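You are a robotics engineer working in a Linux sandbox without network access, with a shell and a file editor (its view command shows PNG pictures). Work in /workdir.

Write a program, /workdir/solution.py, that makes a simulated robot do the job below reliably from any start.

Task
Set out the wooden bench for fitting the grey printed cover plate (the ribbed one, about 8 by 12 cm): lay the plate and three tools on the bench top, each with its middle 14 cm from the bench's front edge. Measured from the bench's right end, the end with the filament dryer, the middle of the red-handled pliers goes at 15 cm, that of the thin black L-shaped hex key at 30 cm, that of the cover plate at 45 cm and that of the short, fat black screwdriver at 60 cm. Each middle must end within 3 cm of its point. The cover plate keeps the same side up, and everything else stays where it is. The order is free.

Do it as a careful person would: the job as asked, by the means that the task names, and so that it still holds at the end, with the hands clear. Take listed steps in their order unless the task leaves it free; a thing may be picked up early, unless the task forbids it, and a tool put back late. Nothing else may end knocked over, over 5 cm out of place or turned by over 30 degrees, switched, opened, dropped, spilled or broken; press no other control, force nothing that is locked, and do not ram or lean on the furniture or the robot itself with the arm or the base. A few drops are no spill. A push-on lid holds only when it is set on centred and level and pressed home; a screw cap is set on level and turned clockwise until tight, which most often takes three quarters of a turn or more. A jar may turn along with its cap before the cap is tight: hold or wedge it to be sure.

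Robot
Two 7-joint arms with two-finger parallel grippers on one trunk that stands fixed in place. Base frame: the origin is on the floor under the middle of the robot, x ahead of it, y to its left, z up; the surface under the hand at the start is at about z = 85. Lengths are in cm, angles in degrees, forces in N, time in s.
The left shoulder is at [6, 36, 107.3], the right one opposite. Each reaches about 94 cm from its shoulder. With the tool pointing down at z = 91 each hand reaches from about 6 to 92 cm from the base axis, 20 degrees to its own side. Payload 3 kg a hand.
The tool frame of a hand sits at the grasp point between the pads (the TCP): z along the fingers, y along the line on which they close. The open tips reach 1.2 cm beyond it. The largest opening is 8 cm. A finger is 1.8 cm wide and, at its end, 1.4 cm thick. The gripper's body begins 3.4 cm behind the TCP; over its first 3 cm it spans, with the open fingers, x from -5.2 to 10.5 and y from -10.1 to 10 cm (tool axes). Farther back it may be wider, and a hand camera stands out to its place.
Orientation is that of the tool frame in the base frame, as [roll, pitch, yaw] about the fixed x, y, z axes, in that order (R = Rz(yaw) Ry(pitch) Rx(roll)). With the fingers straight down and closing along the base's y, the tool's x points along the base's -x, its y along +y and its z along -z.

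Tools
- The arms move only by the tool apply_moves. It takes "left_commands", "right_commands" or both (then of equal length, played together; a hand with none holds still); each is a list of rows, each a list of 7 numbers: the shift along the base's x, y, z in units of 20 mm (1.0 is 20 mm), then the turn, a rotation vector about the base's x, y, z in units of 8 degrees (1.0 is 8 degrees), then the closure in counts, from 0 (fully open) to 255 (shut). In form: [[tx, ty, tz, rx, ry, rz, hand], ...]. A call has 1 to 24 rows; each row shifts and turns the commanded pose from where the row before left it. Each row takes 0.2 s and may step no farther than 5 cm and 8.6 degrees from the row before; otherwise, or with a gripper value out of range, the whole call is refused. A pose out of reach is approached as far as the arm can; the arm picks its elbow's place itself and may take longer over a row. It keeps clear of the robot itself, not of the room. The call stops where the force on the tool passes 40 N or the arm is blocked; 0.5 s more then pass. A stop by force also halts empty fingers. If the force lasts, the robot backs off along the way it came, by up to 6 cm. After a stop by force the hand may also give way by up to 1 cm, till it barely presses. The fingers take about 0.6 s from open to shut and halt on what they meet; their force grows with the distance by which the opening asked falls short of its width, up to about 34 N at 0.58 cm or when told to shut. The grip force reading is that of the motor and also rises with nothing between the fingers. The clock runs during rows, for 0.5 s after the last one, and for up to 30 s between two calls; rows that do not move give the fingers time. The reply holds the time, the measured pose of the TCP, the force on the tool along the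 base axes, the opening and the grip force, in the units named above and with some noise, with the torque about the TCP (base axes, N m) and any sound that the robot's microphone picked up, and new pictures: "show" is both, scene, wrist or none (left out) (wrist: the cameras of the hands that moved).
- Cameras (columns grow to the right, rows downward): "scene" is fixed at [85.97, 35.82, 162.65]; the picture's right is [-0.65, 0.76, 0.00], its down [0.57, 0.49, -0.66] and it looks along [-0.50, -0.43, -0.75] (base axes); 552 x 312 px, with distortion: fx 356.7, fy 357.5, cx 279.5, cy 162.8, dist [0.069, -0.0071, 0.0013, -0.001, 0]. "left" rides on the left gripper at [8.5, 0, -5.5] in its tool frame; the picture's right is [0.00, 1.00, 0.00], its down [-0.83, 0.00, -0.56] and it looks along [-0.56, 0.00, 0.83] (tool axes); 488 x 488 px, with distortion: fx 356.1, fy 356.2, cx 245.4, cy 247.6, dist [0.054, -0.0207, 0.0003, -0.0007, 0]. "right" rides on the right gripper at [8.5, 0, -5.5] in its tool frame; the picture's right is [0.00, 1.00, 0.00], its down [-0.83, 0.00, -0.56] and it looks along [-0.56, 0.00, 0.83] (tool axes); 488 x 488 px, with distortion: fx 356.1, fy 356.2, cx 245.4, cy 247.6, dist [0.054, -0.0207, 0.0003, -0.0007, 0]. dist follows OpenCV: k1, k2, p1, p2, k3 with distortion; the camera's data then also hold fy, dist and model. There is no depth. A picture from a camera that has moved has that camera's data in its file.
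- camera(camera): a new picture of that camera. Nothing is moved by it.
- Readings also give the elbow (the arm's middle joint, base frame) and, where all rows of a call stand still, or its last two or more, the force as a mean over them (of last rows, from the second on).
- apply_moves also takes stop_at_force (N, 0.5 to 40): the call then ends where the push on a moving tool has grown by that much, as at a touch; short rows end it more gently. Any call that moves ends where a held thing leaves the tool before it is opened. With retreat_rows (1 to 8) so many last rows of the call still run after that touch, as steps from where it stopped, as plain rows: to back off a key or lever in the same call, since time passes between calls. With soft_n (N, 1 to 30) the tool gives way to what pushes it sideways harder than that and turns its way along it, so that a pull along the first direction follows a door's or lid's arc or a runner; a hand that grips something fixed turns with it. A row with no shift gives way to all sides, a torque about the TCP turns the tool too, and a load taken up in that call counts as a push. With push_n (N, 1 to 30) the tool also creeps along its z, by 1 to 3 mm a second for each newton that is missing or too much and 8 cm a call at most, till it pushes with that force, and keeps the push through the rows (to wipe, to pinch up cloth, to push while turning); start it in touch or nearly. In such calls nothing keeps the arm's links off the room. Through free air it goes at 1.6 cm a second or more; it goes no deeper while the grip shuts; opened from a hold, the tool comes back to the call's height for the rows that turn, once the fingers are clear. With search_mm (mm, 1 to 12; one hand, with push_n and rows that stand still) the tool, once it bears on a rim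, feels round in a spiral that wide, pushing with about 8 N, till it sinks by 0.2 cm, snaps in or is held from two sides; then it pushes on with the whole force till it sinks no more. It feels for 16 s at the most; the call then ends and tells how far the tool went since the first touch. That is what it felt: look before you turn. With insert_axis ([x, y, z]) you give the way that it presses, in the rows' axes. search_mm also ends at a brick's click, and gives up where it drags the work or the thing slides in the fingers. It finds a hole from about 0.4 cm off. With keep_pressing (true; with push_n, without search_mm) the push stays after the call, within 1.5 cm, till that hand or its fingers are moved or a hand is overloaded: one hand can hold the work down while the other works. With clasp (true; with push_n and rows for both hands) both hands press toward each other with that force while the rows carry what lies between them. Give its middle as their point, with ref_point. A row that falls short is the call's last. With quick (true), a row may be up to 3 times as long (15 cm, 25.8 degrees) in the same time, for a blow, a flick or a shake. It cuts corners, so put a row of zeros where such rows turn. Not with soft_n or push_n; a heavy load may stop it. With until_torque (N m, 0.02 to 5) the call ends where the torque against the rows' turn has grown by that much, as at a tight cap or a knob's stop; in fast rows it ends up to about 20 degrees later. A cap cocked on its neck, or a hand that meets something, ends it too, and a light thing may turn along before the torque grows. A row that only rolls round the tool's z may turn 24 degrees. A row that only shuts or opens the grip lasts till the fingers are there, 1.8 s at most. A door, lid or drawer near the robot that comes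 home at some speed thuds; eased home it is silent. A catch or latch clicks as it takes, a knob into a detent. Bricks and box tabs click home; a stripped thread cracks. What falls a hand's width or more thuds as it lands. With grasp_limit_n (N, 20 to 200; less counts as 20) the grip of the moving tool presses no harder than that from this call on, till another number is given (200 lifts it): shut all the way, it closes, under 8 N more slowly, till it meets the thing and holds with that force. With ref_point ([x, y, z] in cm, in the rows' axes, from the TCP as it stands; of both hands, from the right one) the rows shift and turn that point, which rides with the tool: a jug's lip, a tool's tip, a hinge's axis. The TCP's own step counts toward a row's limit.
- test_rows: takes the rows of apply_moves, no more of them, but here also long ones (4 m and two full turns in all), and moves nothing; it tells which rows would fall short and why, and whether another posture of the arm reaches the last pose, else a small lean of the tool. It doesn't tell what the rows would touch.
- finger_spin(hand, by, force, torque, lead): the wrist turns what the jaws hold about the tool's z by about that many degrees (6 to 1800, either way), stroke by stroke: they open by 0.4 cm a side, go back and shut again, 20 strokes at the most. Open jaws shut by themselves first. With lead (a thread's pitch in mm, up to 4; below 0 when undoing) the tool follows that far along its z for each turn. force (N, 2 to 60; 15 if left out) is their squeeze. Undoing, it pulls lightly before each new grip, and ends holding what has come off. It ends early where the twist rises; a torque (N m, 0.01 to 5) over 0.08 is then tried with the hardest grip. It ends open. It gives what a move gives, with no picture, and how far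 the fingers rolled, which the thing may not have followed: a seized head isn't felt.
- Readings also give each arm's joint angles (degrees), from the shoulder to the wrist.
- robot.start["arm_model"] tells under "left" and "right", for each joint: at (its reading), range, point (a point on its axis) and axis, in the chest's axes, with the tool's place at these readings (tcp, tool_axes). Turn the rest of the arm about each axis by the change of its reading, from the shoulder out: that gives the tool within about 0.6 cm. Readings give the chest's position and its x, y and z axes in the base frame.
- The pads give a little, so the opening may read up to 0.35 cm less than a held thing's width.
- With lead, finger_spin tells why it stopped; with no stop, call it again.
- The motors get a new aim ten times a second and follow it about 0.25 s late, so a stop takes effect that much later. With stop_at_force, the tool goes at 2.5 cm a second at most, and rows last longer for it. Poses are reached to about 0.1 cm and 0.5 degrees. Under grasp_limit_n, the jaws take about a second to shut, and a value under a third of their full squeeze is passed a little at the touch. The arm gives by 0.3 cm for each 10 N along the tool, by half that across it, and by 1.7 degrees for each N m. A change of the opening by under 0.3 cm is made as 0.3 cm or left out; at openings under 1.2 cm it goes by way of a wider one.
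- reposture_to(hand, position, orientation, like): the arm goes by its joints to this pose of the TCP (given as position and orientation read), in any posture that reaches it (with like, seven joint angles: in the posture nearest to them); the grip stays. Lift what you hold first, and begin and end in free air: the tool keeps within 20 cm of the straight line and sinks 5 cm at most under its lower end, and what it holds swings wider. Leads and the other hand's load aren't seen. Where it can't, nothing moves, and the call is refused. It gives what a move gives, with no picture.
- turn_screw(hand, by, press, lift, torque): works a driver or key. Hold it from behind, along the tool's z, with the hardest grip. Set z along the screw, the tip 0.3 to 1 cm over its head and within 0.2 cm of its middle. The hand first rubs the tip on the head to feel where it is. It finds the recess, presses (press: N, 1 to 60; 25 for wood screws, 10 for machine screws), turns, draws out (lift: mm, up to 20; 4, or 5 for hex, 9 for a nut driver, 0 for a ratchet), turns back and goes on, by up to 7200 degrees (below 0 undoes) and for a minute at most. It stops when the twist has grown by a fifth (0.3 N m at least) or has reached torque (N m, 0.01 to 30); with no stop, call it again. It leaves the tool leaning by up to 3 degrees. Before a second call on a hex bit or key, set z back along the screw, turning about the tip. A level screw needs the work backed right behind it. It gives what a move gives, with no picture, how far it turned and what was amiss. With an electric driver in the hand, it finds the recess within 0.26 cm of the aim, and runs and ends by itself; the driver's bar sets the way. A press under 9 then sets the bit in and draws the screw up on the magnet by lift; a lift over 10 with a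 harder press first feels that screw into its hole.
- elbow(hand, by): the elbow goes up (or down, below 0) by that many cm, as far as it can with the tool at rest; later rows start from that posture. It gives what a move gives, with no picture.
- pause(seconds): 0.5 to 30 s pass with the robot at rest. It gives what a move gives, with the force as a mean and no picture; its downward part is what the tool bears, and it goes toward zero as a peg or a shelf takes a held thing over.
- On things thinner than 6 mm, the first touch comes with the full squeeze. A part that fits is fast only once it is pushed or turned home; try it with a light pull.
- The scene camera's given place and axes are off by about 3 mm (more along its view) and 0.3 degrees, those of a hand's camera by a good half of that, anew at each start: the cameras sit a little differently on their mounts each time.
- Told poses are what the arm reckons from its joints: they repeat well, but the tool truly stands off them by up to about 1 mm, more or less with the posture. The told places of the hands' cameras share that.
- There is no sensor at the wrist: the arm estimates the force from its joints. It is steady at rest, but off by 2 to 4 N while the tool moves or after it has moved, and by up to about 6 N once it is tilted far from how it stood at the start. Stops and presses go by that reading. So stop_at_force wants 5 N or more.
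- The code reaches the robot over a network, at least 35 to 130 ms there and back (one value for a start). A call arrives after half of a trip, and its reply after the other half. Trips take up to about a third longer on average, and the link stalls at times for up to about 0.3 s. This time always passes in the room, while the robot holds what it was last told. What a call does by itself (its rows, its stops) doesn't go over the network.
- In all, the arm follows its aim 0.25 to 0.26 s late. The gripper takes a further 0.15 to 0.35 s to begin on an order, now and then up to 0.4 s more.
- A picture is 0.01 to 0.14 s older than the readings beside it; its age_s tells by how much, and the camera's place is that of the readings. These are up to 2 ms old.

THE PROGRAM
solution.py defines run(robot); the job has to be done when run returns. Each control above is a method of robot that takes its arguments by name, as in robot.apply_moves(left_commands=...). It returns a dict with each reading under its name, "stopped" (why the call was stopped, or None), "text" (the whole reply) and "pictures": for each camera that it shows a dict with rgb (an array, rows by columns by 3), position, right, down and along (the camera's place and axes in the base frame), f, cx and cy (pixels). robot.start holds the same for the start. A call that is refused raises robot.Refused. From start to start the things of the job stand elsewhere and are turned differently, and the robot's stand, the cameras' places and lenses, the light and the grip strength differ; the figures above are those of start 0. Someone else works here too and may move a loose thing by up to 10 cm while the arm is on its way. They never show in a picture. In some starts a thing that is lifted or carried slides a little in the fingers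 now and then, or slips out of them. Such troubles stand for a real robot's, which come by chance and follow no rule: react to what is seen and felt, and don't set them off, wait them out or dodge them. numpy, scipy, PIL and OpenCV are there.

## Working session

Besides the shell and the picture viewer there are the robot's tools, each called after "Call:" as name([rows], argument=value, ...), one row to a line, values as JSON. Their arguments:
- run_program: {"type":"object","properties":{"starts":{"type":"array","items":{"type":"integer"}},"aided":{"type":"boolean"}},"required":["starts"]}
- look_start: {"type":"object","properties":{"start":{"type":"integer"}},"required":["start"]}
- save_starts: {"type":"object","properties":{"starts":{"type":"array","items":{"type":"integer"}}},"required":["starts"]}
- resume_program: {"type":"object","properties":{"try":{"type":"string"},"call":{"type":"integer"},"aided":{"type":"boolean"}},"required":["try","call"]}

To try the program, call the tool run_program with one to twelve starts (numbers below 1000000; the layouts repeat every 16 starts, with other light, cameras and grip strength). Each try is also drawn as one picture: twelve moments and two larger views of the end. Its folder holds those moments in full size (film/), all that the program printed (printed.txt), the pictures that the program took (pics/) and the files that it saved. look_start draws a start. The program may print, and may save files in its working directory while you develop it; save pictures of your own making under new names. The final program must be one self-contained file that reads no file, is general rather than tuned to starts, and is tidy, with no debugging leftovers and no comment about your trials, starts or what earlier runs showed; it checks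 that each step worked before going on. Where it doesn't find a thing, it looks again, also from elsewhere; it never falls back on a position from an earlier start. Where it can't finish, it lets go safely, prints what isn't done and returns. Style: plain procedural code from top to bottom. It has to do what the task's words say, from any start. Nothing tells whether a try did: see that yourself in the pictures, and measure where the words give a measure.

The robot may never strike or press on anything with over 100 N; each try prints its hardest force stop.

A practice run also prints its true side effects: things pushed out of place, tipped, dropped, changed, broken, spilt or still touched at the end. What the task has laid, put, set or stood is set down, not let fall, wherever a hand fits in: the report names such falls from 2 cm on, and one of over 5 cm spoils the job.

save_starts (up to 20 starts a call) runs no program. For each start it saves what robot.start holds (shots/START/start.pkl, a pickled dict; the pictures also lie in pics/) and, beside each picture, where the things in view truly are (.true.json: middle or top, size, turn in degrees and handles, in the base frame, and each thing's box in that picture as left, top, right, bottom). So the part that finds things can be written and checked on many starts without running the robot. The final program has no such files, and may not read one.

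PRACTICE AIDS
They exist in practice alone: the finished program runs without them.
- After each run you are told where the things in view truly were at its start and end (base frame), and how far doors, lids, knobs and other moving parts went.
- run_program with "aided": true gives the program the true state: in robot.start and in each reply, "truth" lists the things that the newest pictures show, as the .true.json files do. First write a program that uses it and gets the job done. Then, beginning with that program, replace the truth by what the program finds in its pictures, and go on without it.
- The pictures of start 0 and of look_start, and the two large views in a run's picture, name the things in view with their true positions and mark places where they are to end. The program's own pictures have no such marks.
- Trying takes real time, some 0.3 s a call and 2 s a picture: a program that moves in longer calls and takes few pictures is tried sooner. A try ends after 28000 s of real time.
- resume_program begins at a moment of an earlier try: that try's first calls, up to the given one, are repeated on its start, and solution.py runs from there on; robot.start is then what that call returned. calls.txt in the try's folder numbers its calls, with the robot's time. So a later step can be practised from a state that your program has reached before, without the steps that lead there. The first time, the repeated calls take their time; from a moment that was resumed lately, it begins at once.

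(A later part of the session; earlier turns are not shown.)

View /workdir/viz/m0.png

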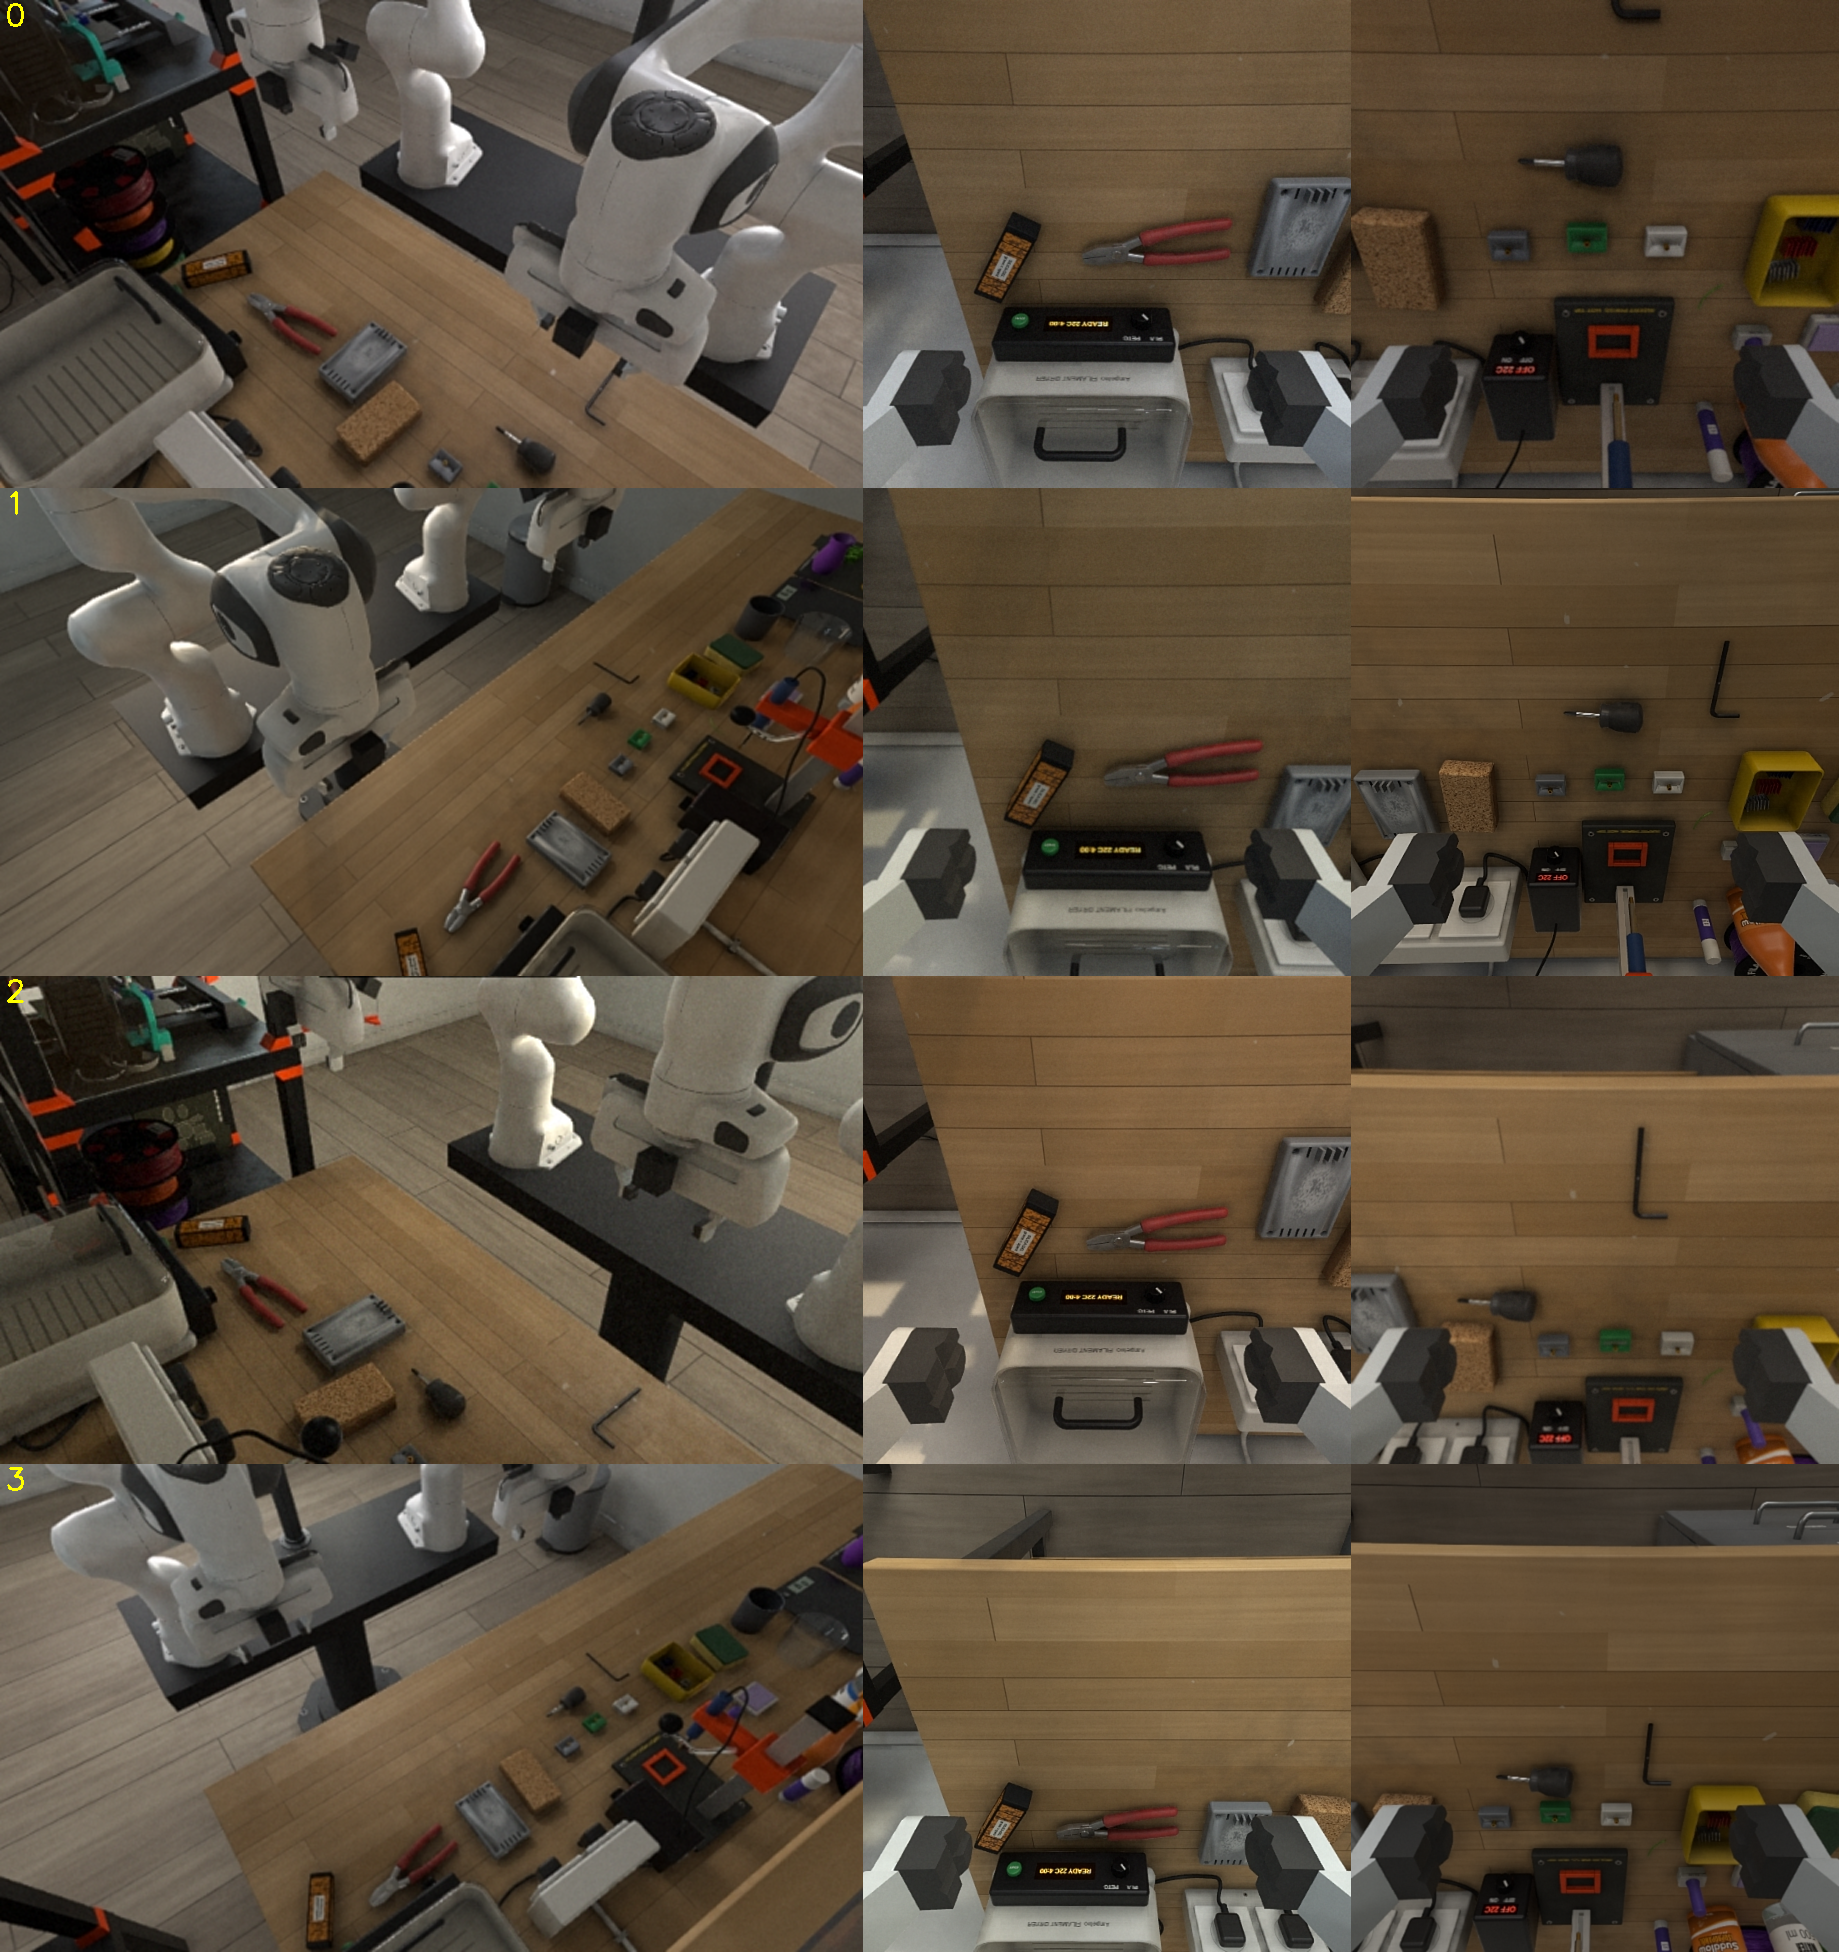

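View /workdir/viz/m1.png

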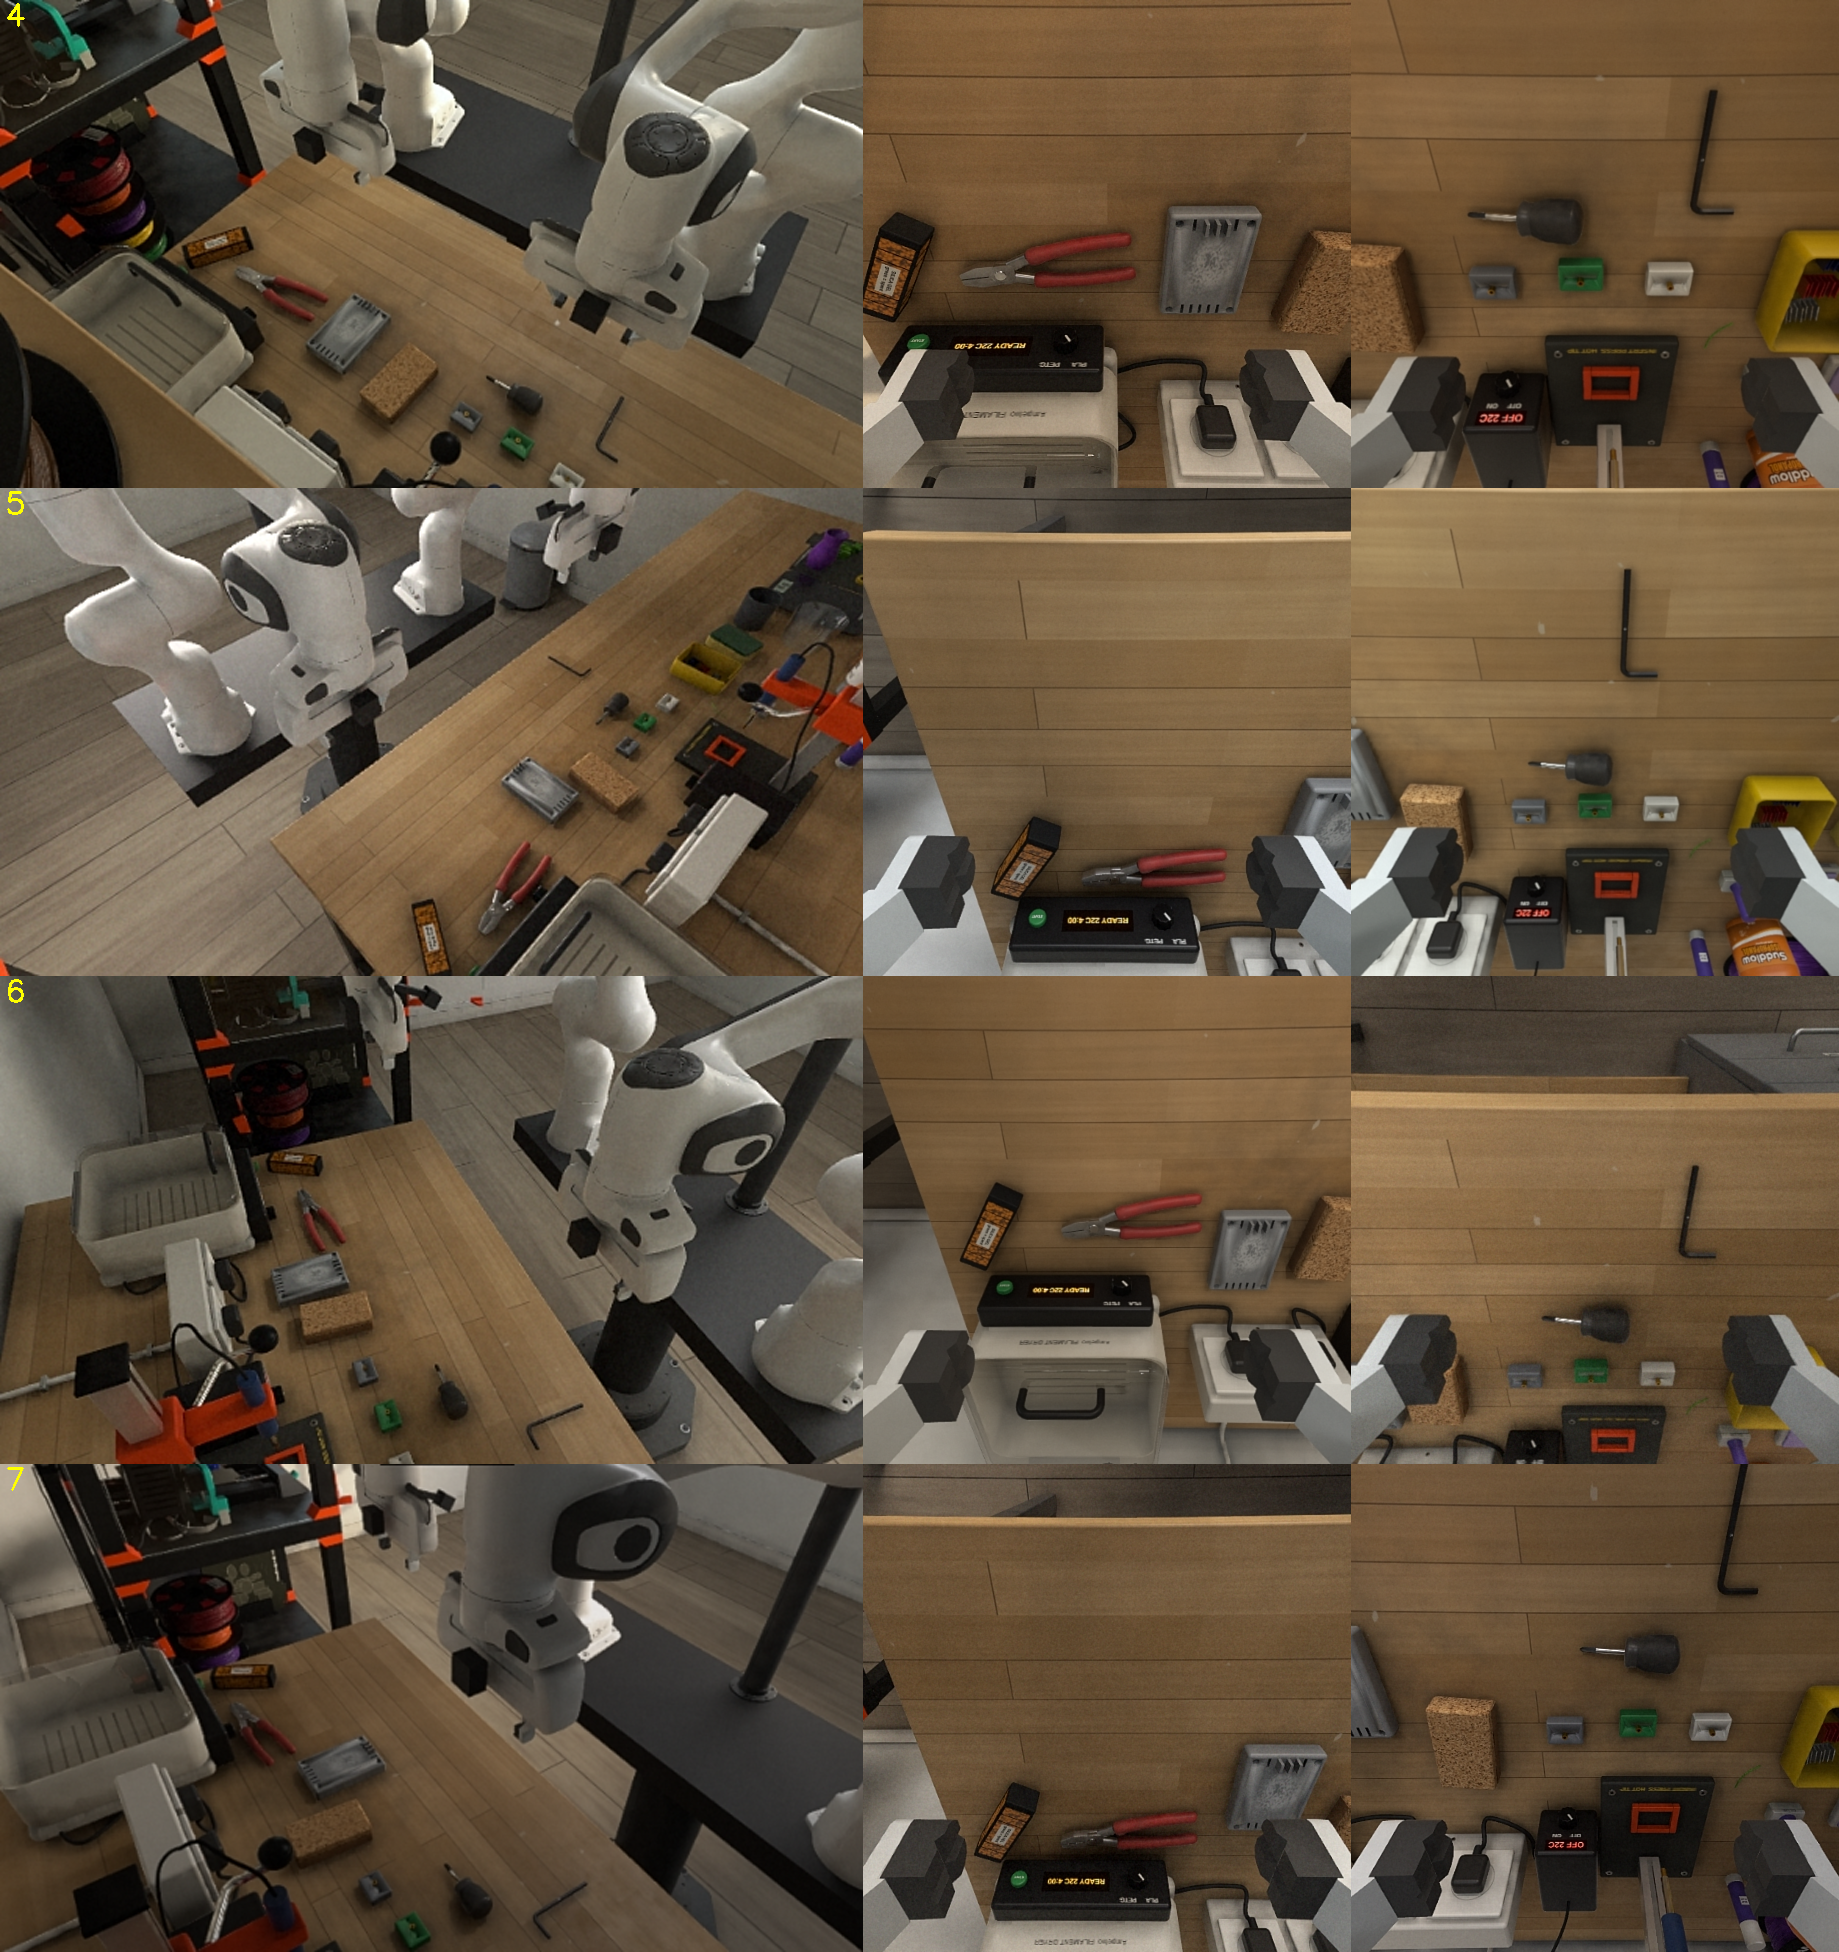

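View /workdir/viz/m2.png

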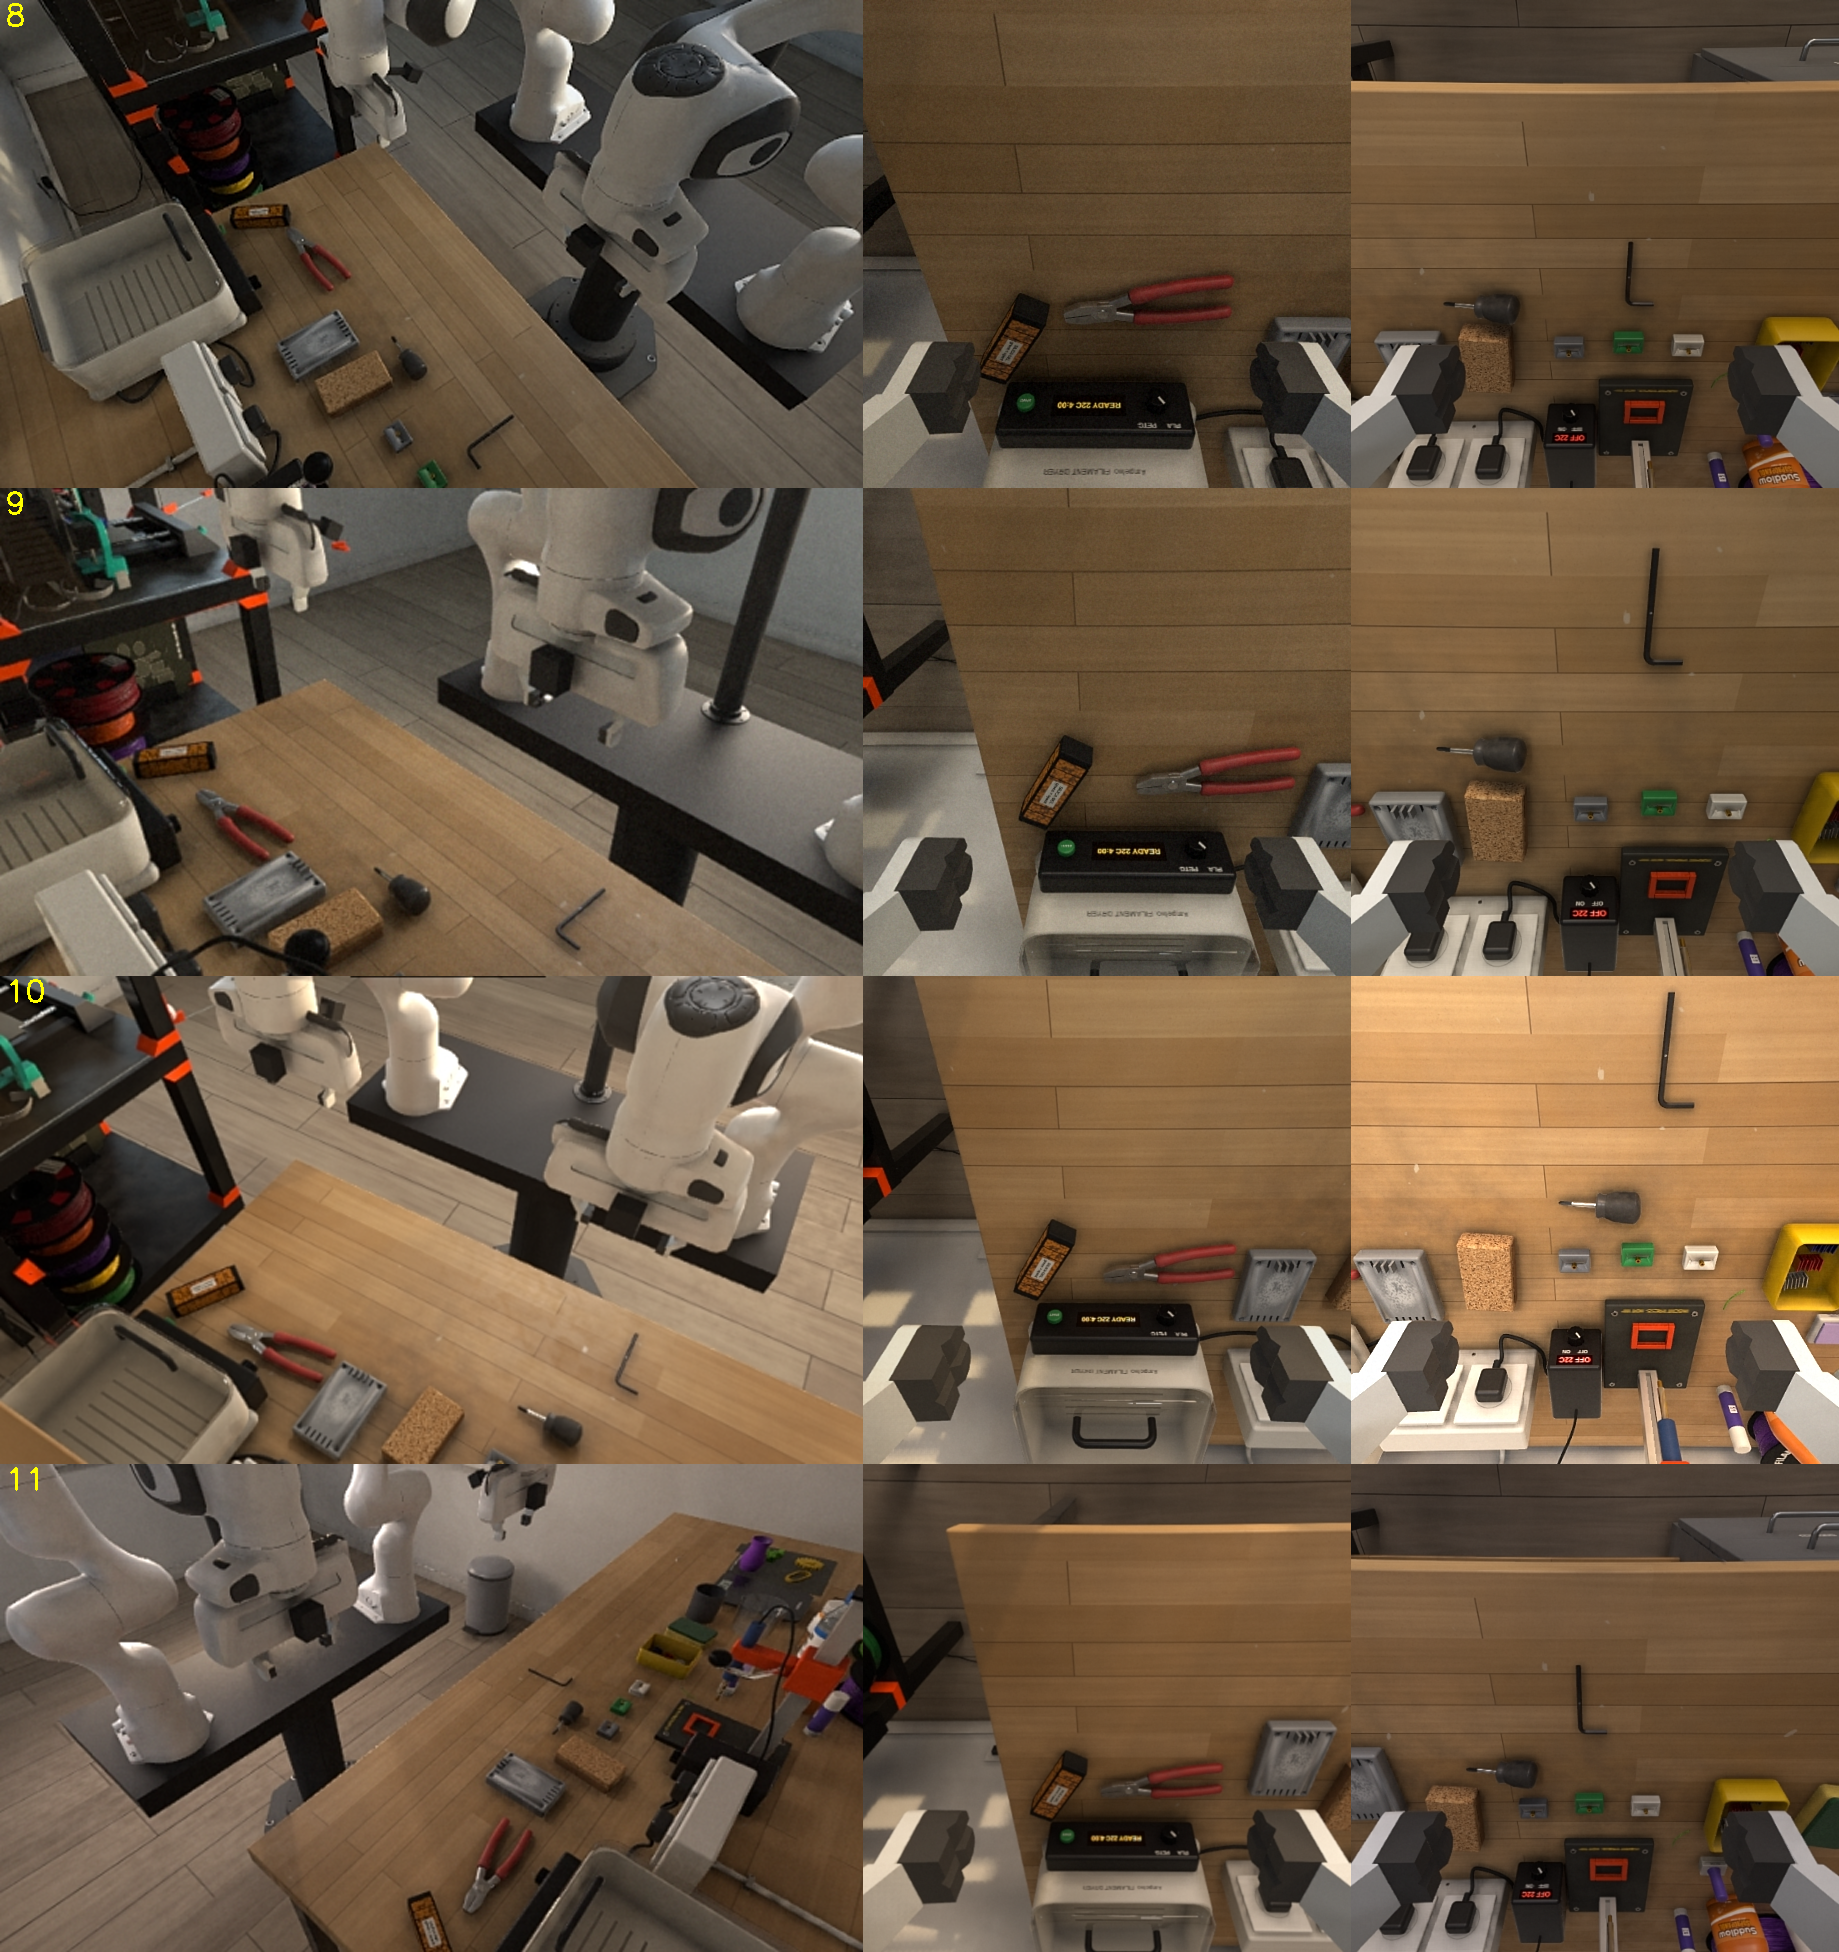

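View /workdir/viz/m3.png

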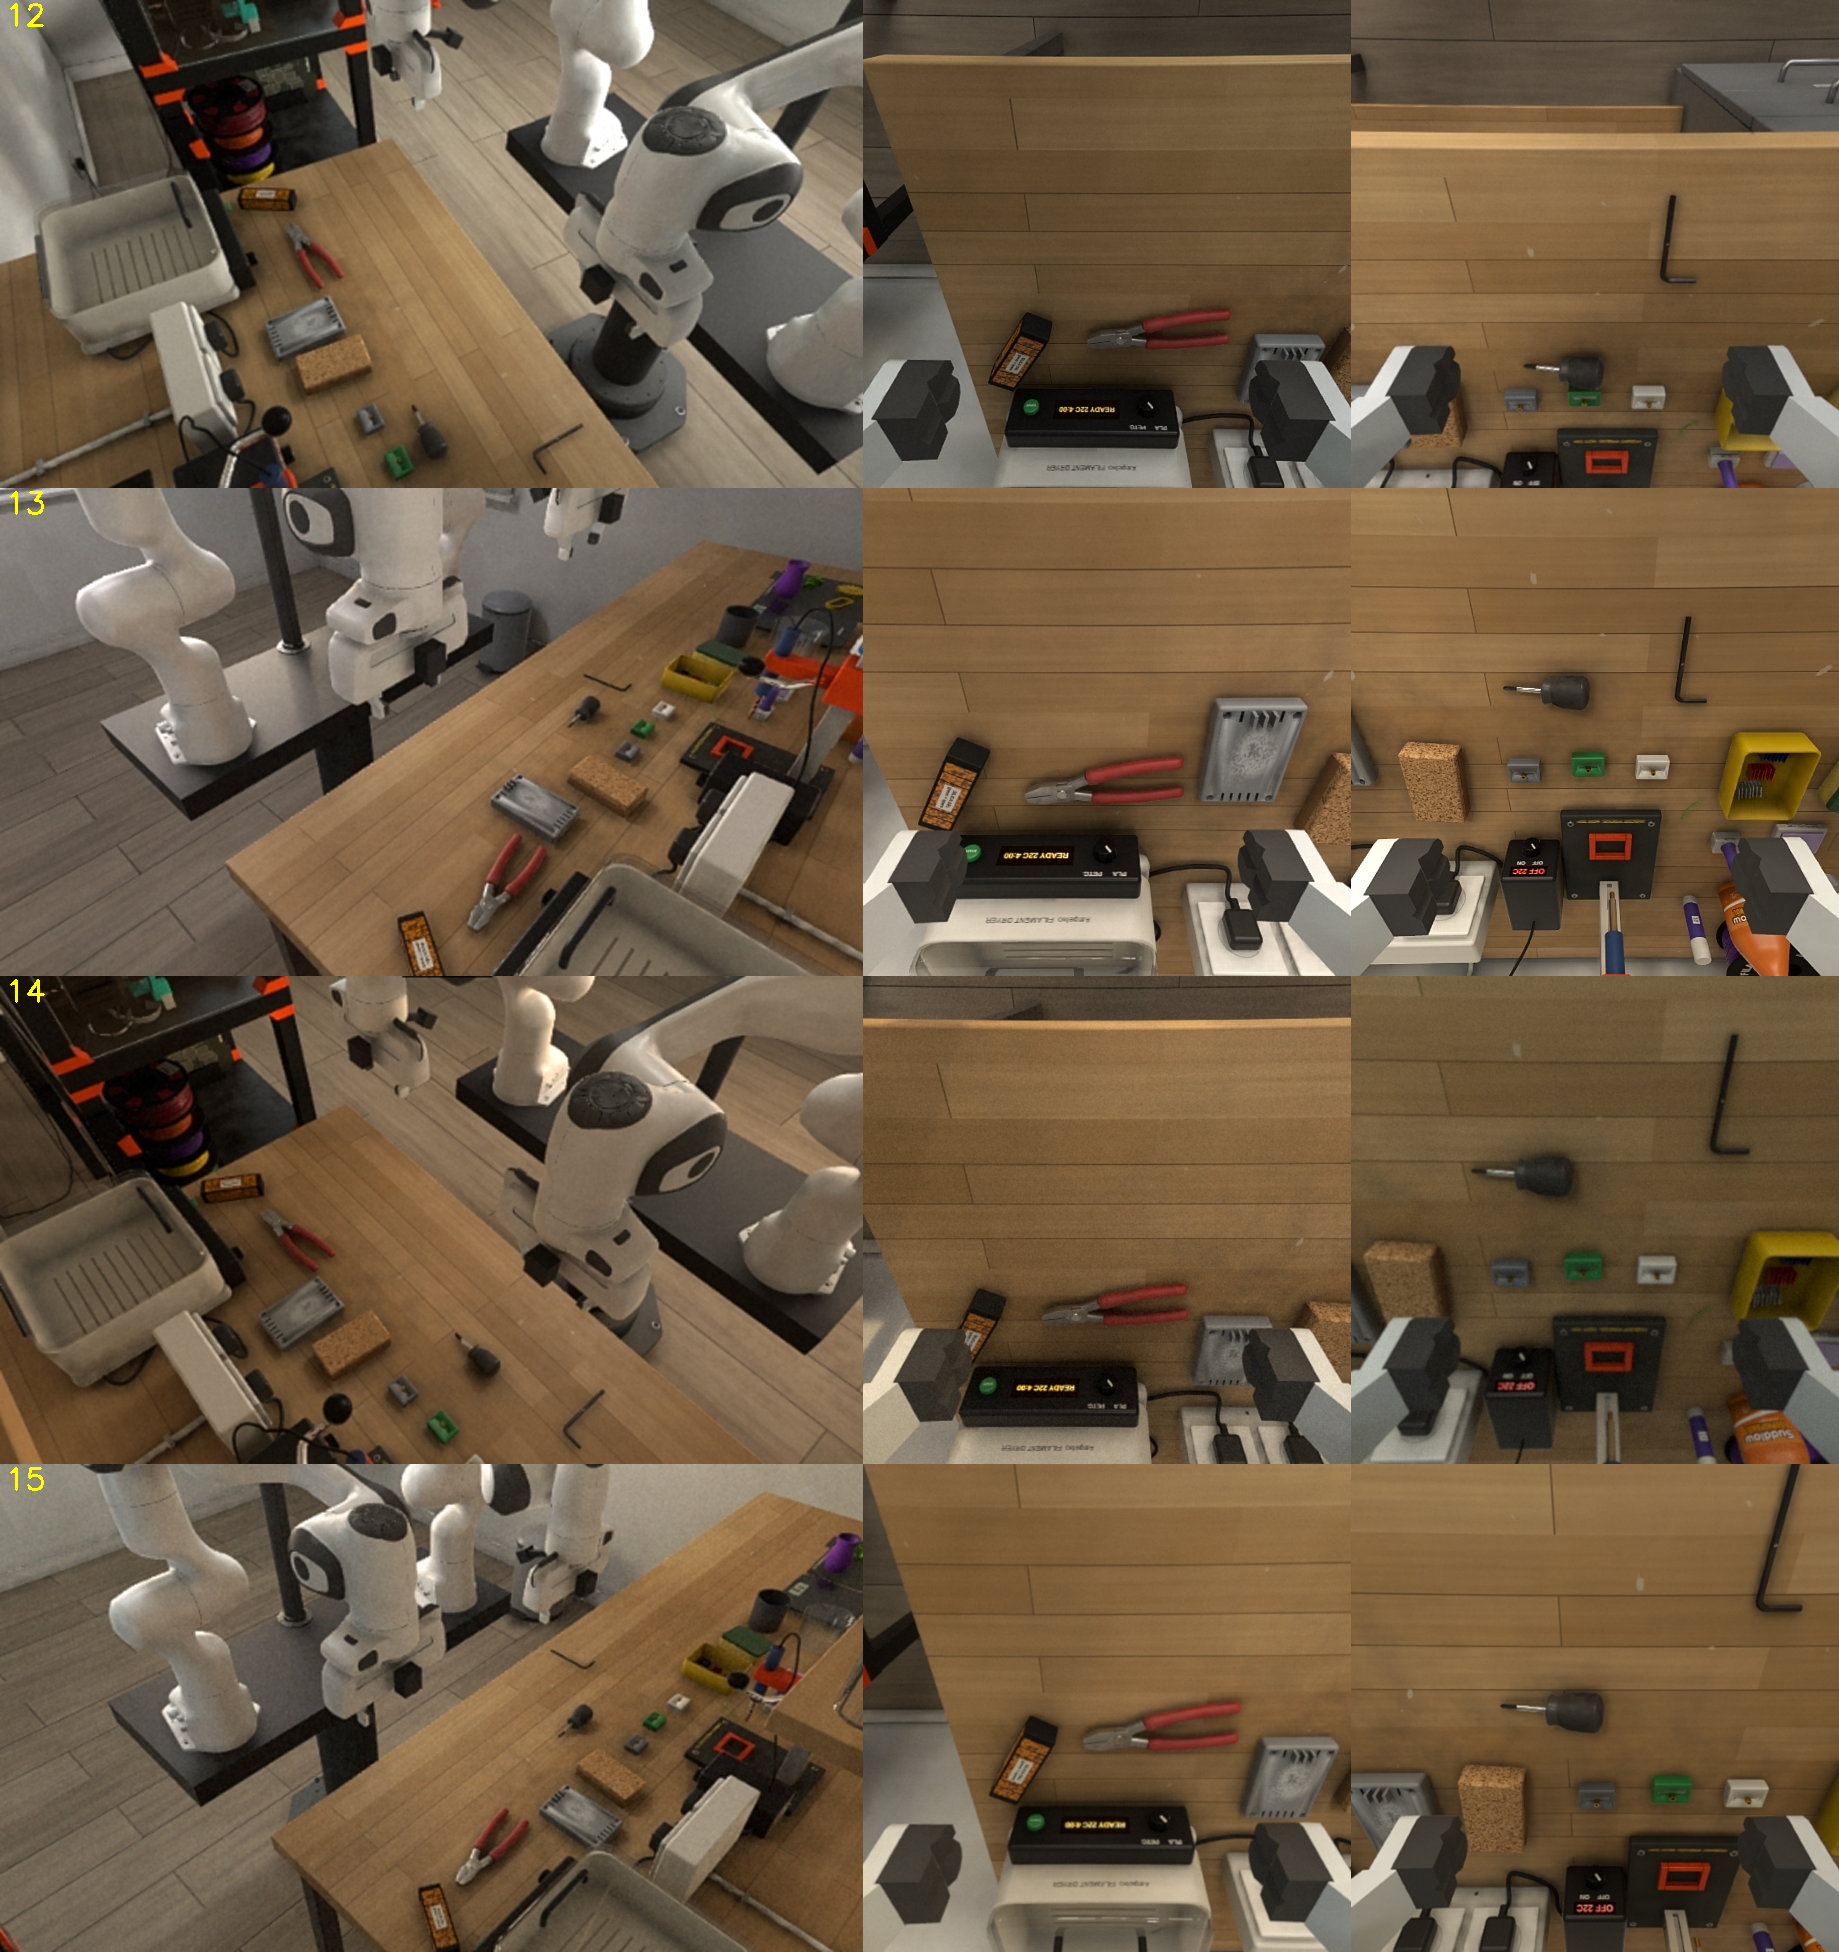

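```bash
cd /workdir; cat > lib_exp.py <<'E'
import numpy as np, cv2, pickle
from scipy.spatial.transform import Rotation as Rot
DOWN=np.diag([-1.,1.,-1.])
def ori(yaw=0,pitch=0,roll=0):
    # pitch>0: fingers lean back toward the camera side so that the camera looks more straight down
    return Rot.from_euler('z',yaw,degrees=True).as_matrix()@Rot.from_euler('y',pitch,degrees=True).as_matrix()@Rot.from_euler('x',roll,degrees=True).as_matrix()@DOWN
class S: pass
def pose(r,h): return np.array(r[h+'_position'],float),Rot.from_euler('xyz',r[h+'_orientation'],degrees=True).as_matrix()
def rows_to(r,h,p,R,g,step=4.0):
    p0,R0=pose(r,h); d=np.array(p,float)-p0; w=np.degrees(Rot.from_matrix(R@R0.T).as_rotvec())
    n=int(max(1,np.ceil(np.linalg.norm(d)/step),np.ceil(np.linalg.norm(w)/8)))
    return [list(d/n/2)+list(w/n/8)+[g]]*n
def go(robot,h,p,R,g=0,step=4.0,**k):
    rows=rows_to(S.r,h,p,R,g,step)
    for i in range(0,len(rows),24):
        S.r=robot.apply_moves(**{h+'_commands':rows[i:i+24]},**k)
        if S.r['stopped']: break
    q,Q=pose(S.r,h)
    print(h,'to',np.round(p,2),'err',np.round(q-p,2),round(np.degrees(Rot.from_matrix(Q@R.T).magnitude()),2),'stop',S.r['stopped'],'F',S.r[h+'_contact_force'],'gap',S.r[h+'_finger_gap'],S.r[h+'_finger_force'],'t',S.r['t'])
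    return S.r
def camat(robot,h,c,R,**k):
    return go(robot,h,np.array(c,float)-R@np.array([8.5,0,-5.5]),R,**k)
E
cp lib_exp.py solution.py; cat >> solution.py <<'E'
def run(robot):
    S.r=robot.start
    P=[]
    def snap(h,name):
        r=robot.camera(camera=h); P.append((name,r['pictures'][h]))
        if len(P)==1: print(r['text'], r.keys())
    camat(robot,'right',[38,-25,130],ori(0,15)); snap('right','wide')
    print(S.r['text'])
    camat(robot,'right',[55,-15,125],ori(0,34)); snap('right','top')
    camat(robot,'right',[56,-18.7,105],ori(0,25)); snap('right','pliers')
    camat(robot,'right',[58,-3.2,103],ori(0,34)); snap('right','plate')
    camat(robot,'right',[46,-3.2,100],ori(0,0)); snap('right','plate_obl')
    camat(robot,'right',[42,-20,102],ori(0,-20)); snap('right','dryer front')
    camat(robot,'right',[42,0,102],ori(0,-20)); snap('right','socket front')
    camat(robot,'right',[42,0,115],ori(0,0))
    camat(robot,'right',[58,-38,112],ori(80,0)); snap('right','dryer side')
    camat(robot,'right',[38,-25,130],ori(0,0))
    camat(robot,'left',[53,23.7,102],ori(0,34)); snap('left','driver')
    camat(robot,'left',[38,28.8,102],ori(0,34)); snap('left','key')
    camat(robot,'left',[40,23.7,105],ori(0,-30)); snap('left','press front')
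    camat(robot,'left',[40,20,130],ori(0,15)); snap('left','wide')
    pickle.dump(P,open('P.pkl','wb'))
E
```

```text
(no output)
```

Call:
run_program(starts=[0], aided=true)

```text
start 0: the program ran to its end; ended at 29 s after 26 calls; force stops 0; side effects: none; picture: runs/002_start0/film.png
truly, at the start (base frame, cm): pliers middle [60.1, -18.7, 85.8], turned -82.0 degrees; finishing bench top top [58.0, 46.0, 85.0], turned -90.0 degrees; grey printed cover plate middle [58.3, -3.2, 86.0], turned 0.0 degrees; stubby screwdriver middle [53.5, 23.7, 86.6], turned -90.0 degrees; hex key middle [38.2, 28.8, 85.2], turned 0.0 degrees; brass insert of the green block middle [61.5, 25.0, 86.6], slid to 0.0 (shut 0.0, open 0.6); green printed block middle [61.5, 25.0, 85.7], turned -90.0 degrees; brass insert of the white block middle [62.0, 33.0, 86.6], slid to 0.0 (shut 0.0, open 0.6); brass insert of the grey block middle [62.5, 17.0, 86.6], slid to 0.0 (shut 0.0, open 0.6); white printed block middle [62.0, 33.0, 85.7], turned -90.0 degrees; grey printed block middle [62.5, 17.0, 85.7], turned -90.0 degrees; insert press handle middle [82.2, 27.4, 104.9], slid to -0.0 (shut 0.0, open 6.0); heater lead middle [81.9, 19.5, 106.5]; support scrap middle [59.5, 47.3, 86.0], turned -97.0 degrees; yellow scrap tray middle [62.5, 46.5, 87.0], turned 0.0 degrees; sanding block middle [64.0, 6.0, 86.5], turned -5.0 degrees
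truly, at the end (base frame, cm): pliers middle [60.1, -18.7, 85.8], turned -82.0 degrees; finishing bench top top [58.0, 46.0, 85.0], turned -90.0 degrees; grey printed cover plate middle [58.3, -3.2, 86.0], turned 0.0 degrees; stubby screwdriver middle [57.7, 16.5, 86.6], turned -98.0 degrees; hex key middle [38.2, 28.8, 85.2], turned 0.0 degrees; heater lead middle [81.9, 19.5, 106.5]; brass insert of the green block middle [61.5, 25.0, 86.6], slid to 0.0 (shut 0.0, open 0.6); brass insert of the grey block middle [62.5, 17.0, 86.6], slid to 0.0 (shut 0.0, open 0.6); green printed block middle [61.5, 25.0, 85.7], turned -90.0 degrees; grey printed block middle [62.5, 17.0, 85.7], turned -90.0 degrees; insert press handle middle [82.2, 27.4, 104.9], slid to -0.0 (shut 0.0, open 6.0); brass insert of the white block middle [62.0, 33.0, 86.6], slid to 0.0 (shut 0.0, open 0.6); white printed block middle [62.0, 33.0, 85.7], turned -90.0 degrees; sanding block middle [64.0, 6.0, 86.5], turned -5.0 degrees; orange desiccant cartridge middle [62.0, -36.0, 86.5], turned -30.0 degrees; dryer dial middle [69.4, -20.0, 88.7], turned to -35.0 degrees (shut -35.0, open 35.0)
truly, parts that move: brass insert of the green block slides from 0 (shut) to 6 (open) mm: 0 at the start, 0 to 0 on the way, 0 at the end; brass insert of the white block slides from 0 (shut) to 6 (open) mm: 0 at the start, 0 to 0 on the way, 0 at the end; brass insert of the grey block slides from 0 (shut) to 6 (open) mm: 0 at the start, 0 to 0 on the way, 0 at the end; insert press handle slides from 0 (shut) to 60 (open) mm: -0 at the start, -0 to -0 on the way, -0 at the end; dryer dial turns from -35 (shut) to 35 (open) degrees: -35 at the start, -35 to -35 on the way, -35 at the end; dryer lid turns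 from 0 (shut) to 100 (open) degrees: -0 at the start, -0 to -0 on the way, -0 at the end; insert press switch turns from -35 (shut) to 35 (open) degrees: -35 at the start, -35 to -35 on the way, -35 at the end; dryer start key slides from 0 (shut) to 3 (open) mm: -0 at the start, -0 to -0 on the way, -0 at the end
right to [ 44.79 -25.   122.49] err [-0.02  0.04 -0.06] 0.3 stop None F [-0.6, 1.7, -1.2] gap 8.01 0.1 t 1.1
taken dict_keys(['stopped', 'text', 'taken', 'truth', 'pictures'])
t: 1.1
left_position: [50.24, 25.9, 111.02]
left_orientation: [-180.0, 0.0, -180.0]
left_contact_force: [-0.9, 0.7, -0.1]
left_ft_torque: [-0.07, -0.1, 0.11]
left_finger_gap: 8.01
left_finger_force: 0.0
left_joint angles: [5.8, -18.0, 6.4, 132.1, 2.2, 65.9, 11.0]
left_elbow: [3.88, 35.29, 139.9]
right_position: [44.77, -24.96, 122.43]
right_orientation: [180.0, -14.7, -180.0]
right_contact_force: [-0.6, 1.7, -1.2]
right_ft_torque: [-0.32, -0.14, 0.03]
right_finger_gap: 8.01
right_finger_force: 0.1
right_joint angles: [8.0, -18.5, 5.0, 113.6, 4.8, 99.2, 12.7]
right_elbow: [3.71, -35.6, 139.91]
right joints allow a turn about the tool's z of: [110.0, -230.0]
chest position: [0.04, -0.0, 107.3]
chest axes: [[1.0, 0.0, -0.0002], [0.0, 1.0, 0.0], [0.0002, 0.0, 1.0]]
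right to [ 58.97 -15.   115.69] err [-0.05 -0.06  0.1 ] 0.22 stop None F [0.7, 1.7, -2.2] gap 8.01 0.1 t 3.5
right to [ 61.38 -18.7   96.42] err [ 0.03  0.1  -0.03] 0.36 stop None F [0.7, 0.0, -1.2] gap 8.01 0.1 t 5.8
right to [61.97 -3.2  93.69] err [-0.   -0.03  0.05] 0.19 stop None F [-0.7, 1.1, -2.3] gap 8.01 0.0 t 7.2
right to [54.5 -3.2 94.5] err [ 0.06  0.01 -0.08] 0.44 stop None F [-0.4, 0.5, -0.2] gap 8.01 0.0 t 8.8
right to [ 51.87 -20.    99.74] err [-0.06  0.01 -0.05] 0.36 stop None F [-1.9, 1.7, -1.3] gap 8.01 0.0 t 10.7
right to [51.87  0.   99.74] err [ 0.09 -0.07  0.05] 0.36 stop None F [-2.3, 0.1, -1.2] gap 8.01 0.0 t 13.1
right to [ 50.5   0.  109.5] err [-0.1  -0.03 -0.11] 0.33 stop None F [0.4, 0.2, -2.2] gap 8.01 0.0 t 14.3
right to [ 59.48 -29.63 106.5 ] err [0.07 0.13 0.11] 0.22 stop None F [-0.6, 0.5, -1.0] gap 8.01 0.1 t 17.6
right to [ 46.5 -25.  124.5] err [ 0.07 -0.03 -0.07] 0.2 stop None F [-1.1, 1.4, -1.3] gap 8.01 0.0 t 20.2
left to [56.97 23.7  92.69] err [-0.    0.03  0.02] 0.39 stop None F [1.1, 1.3, 0.8] gap 8.01 0.0 t 21.8
left to [41.97 28.8  92.69] err [-0.02 -0.03 -0.13] 0.37 stop None F [1.9, 2.0, 0.9] gap 8.01 0.0 t 23.9
left to [ 50.11  23.7  104.49] err [0.01 0.07 0.05] 0.41 stop None F [-0.7, -0.3, 0.6] gap 8.01 0.1 t 26.9
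left to [ 46.79  20.   122.49] err [-0.03  0.03  0.  ] 0.32 stop None F [0.6, 0.9, -0.1] gap 8.01 0.1 t 28.6
```

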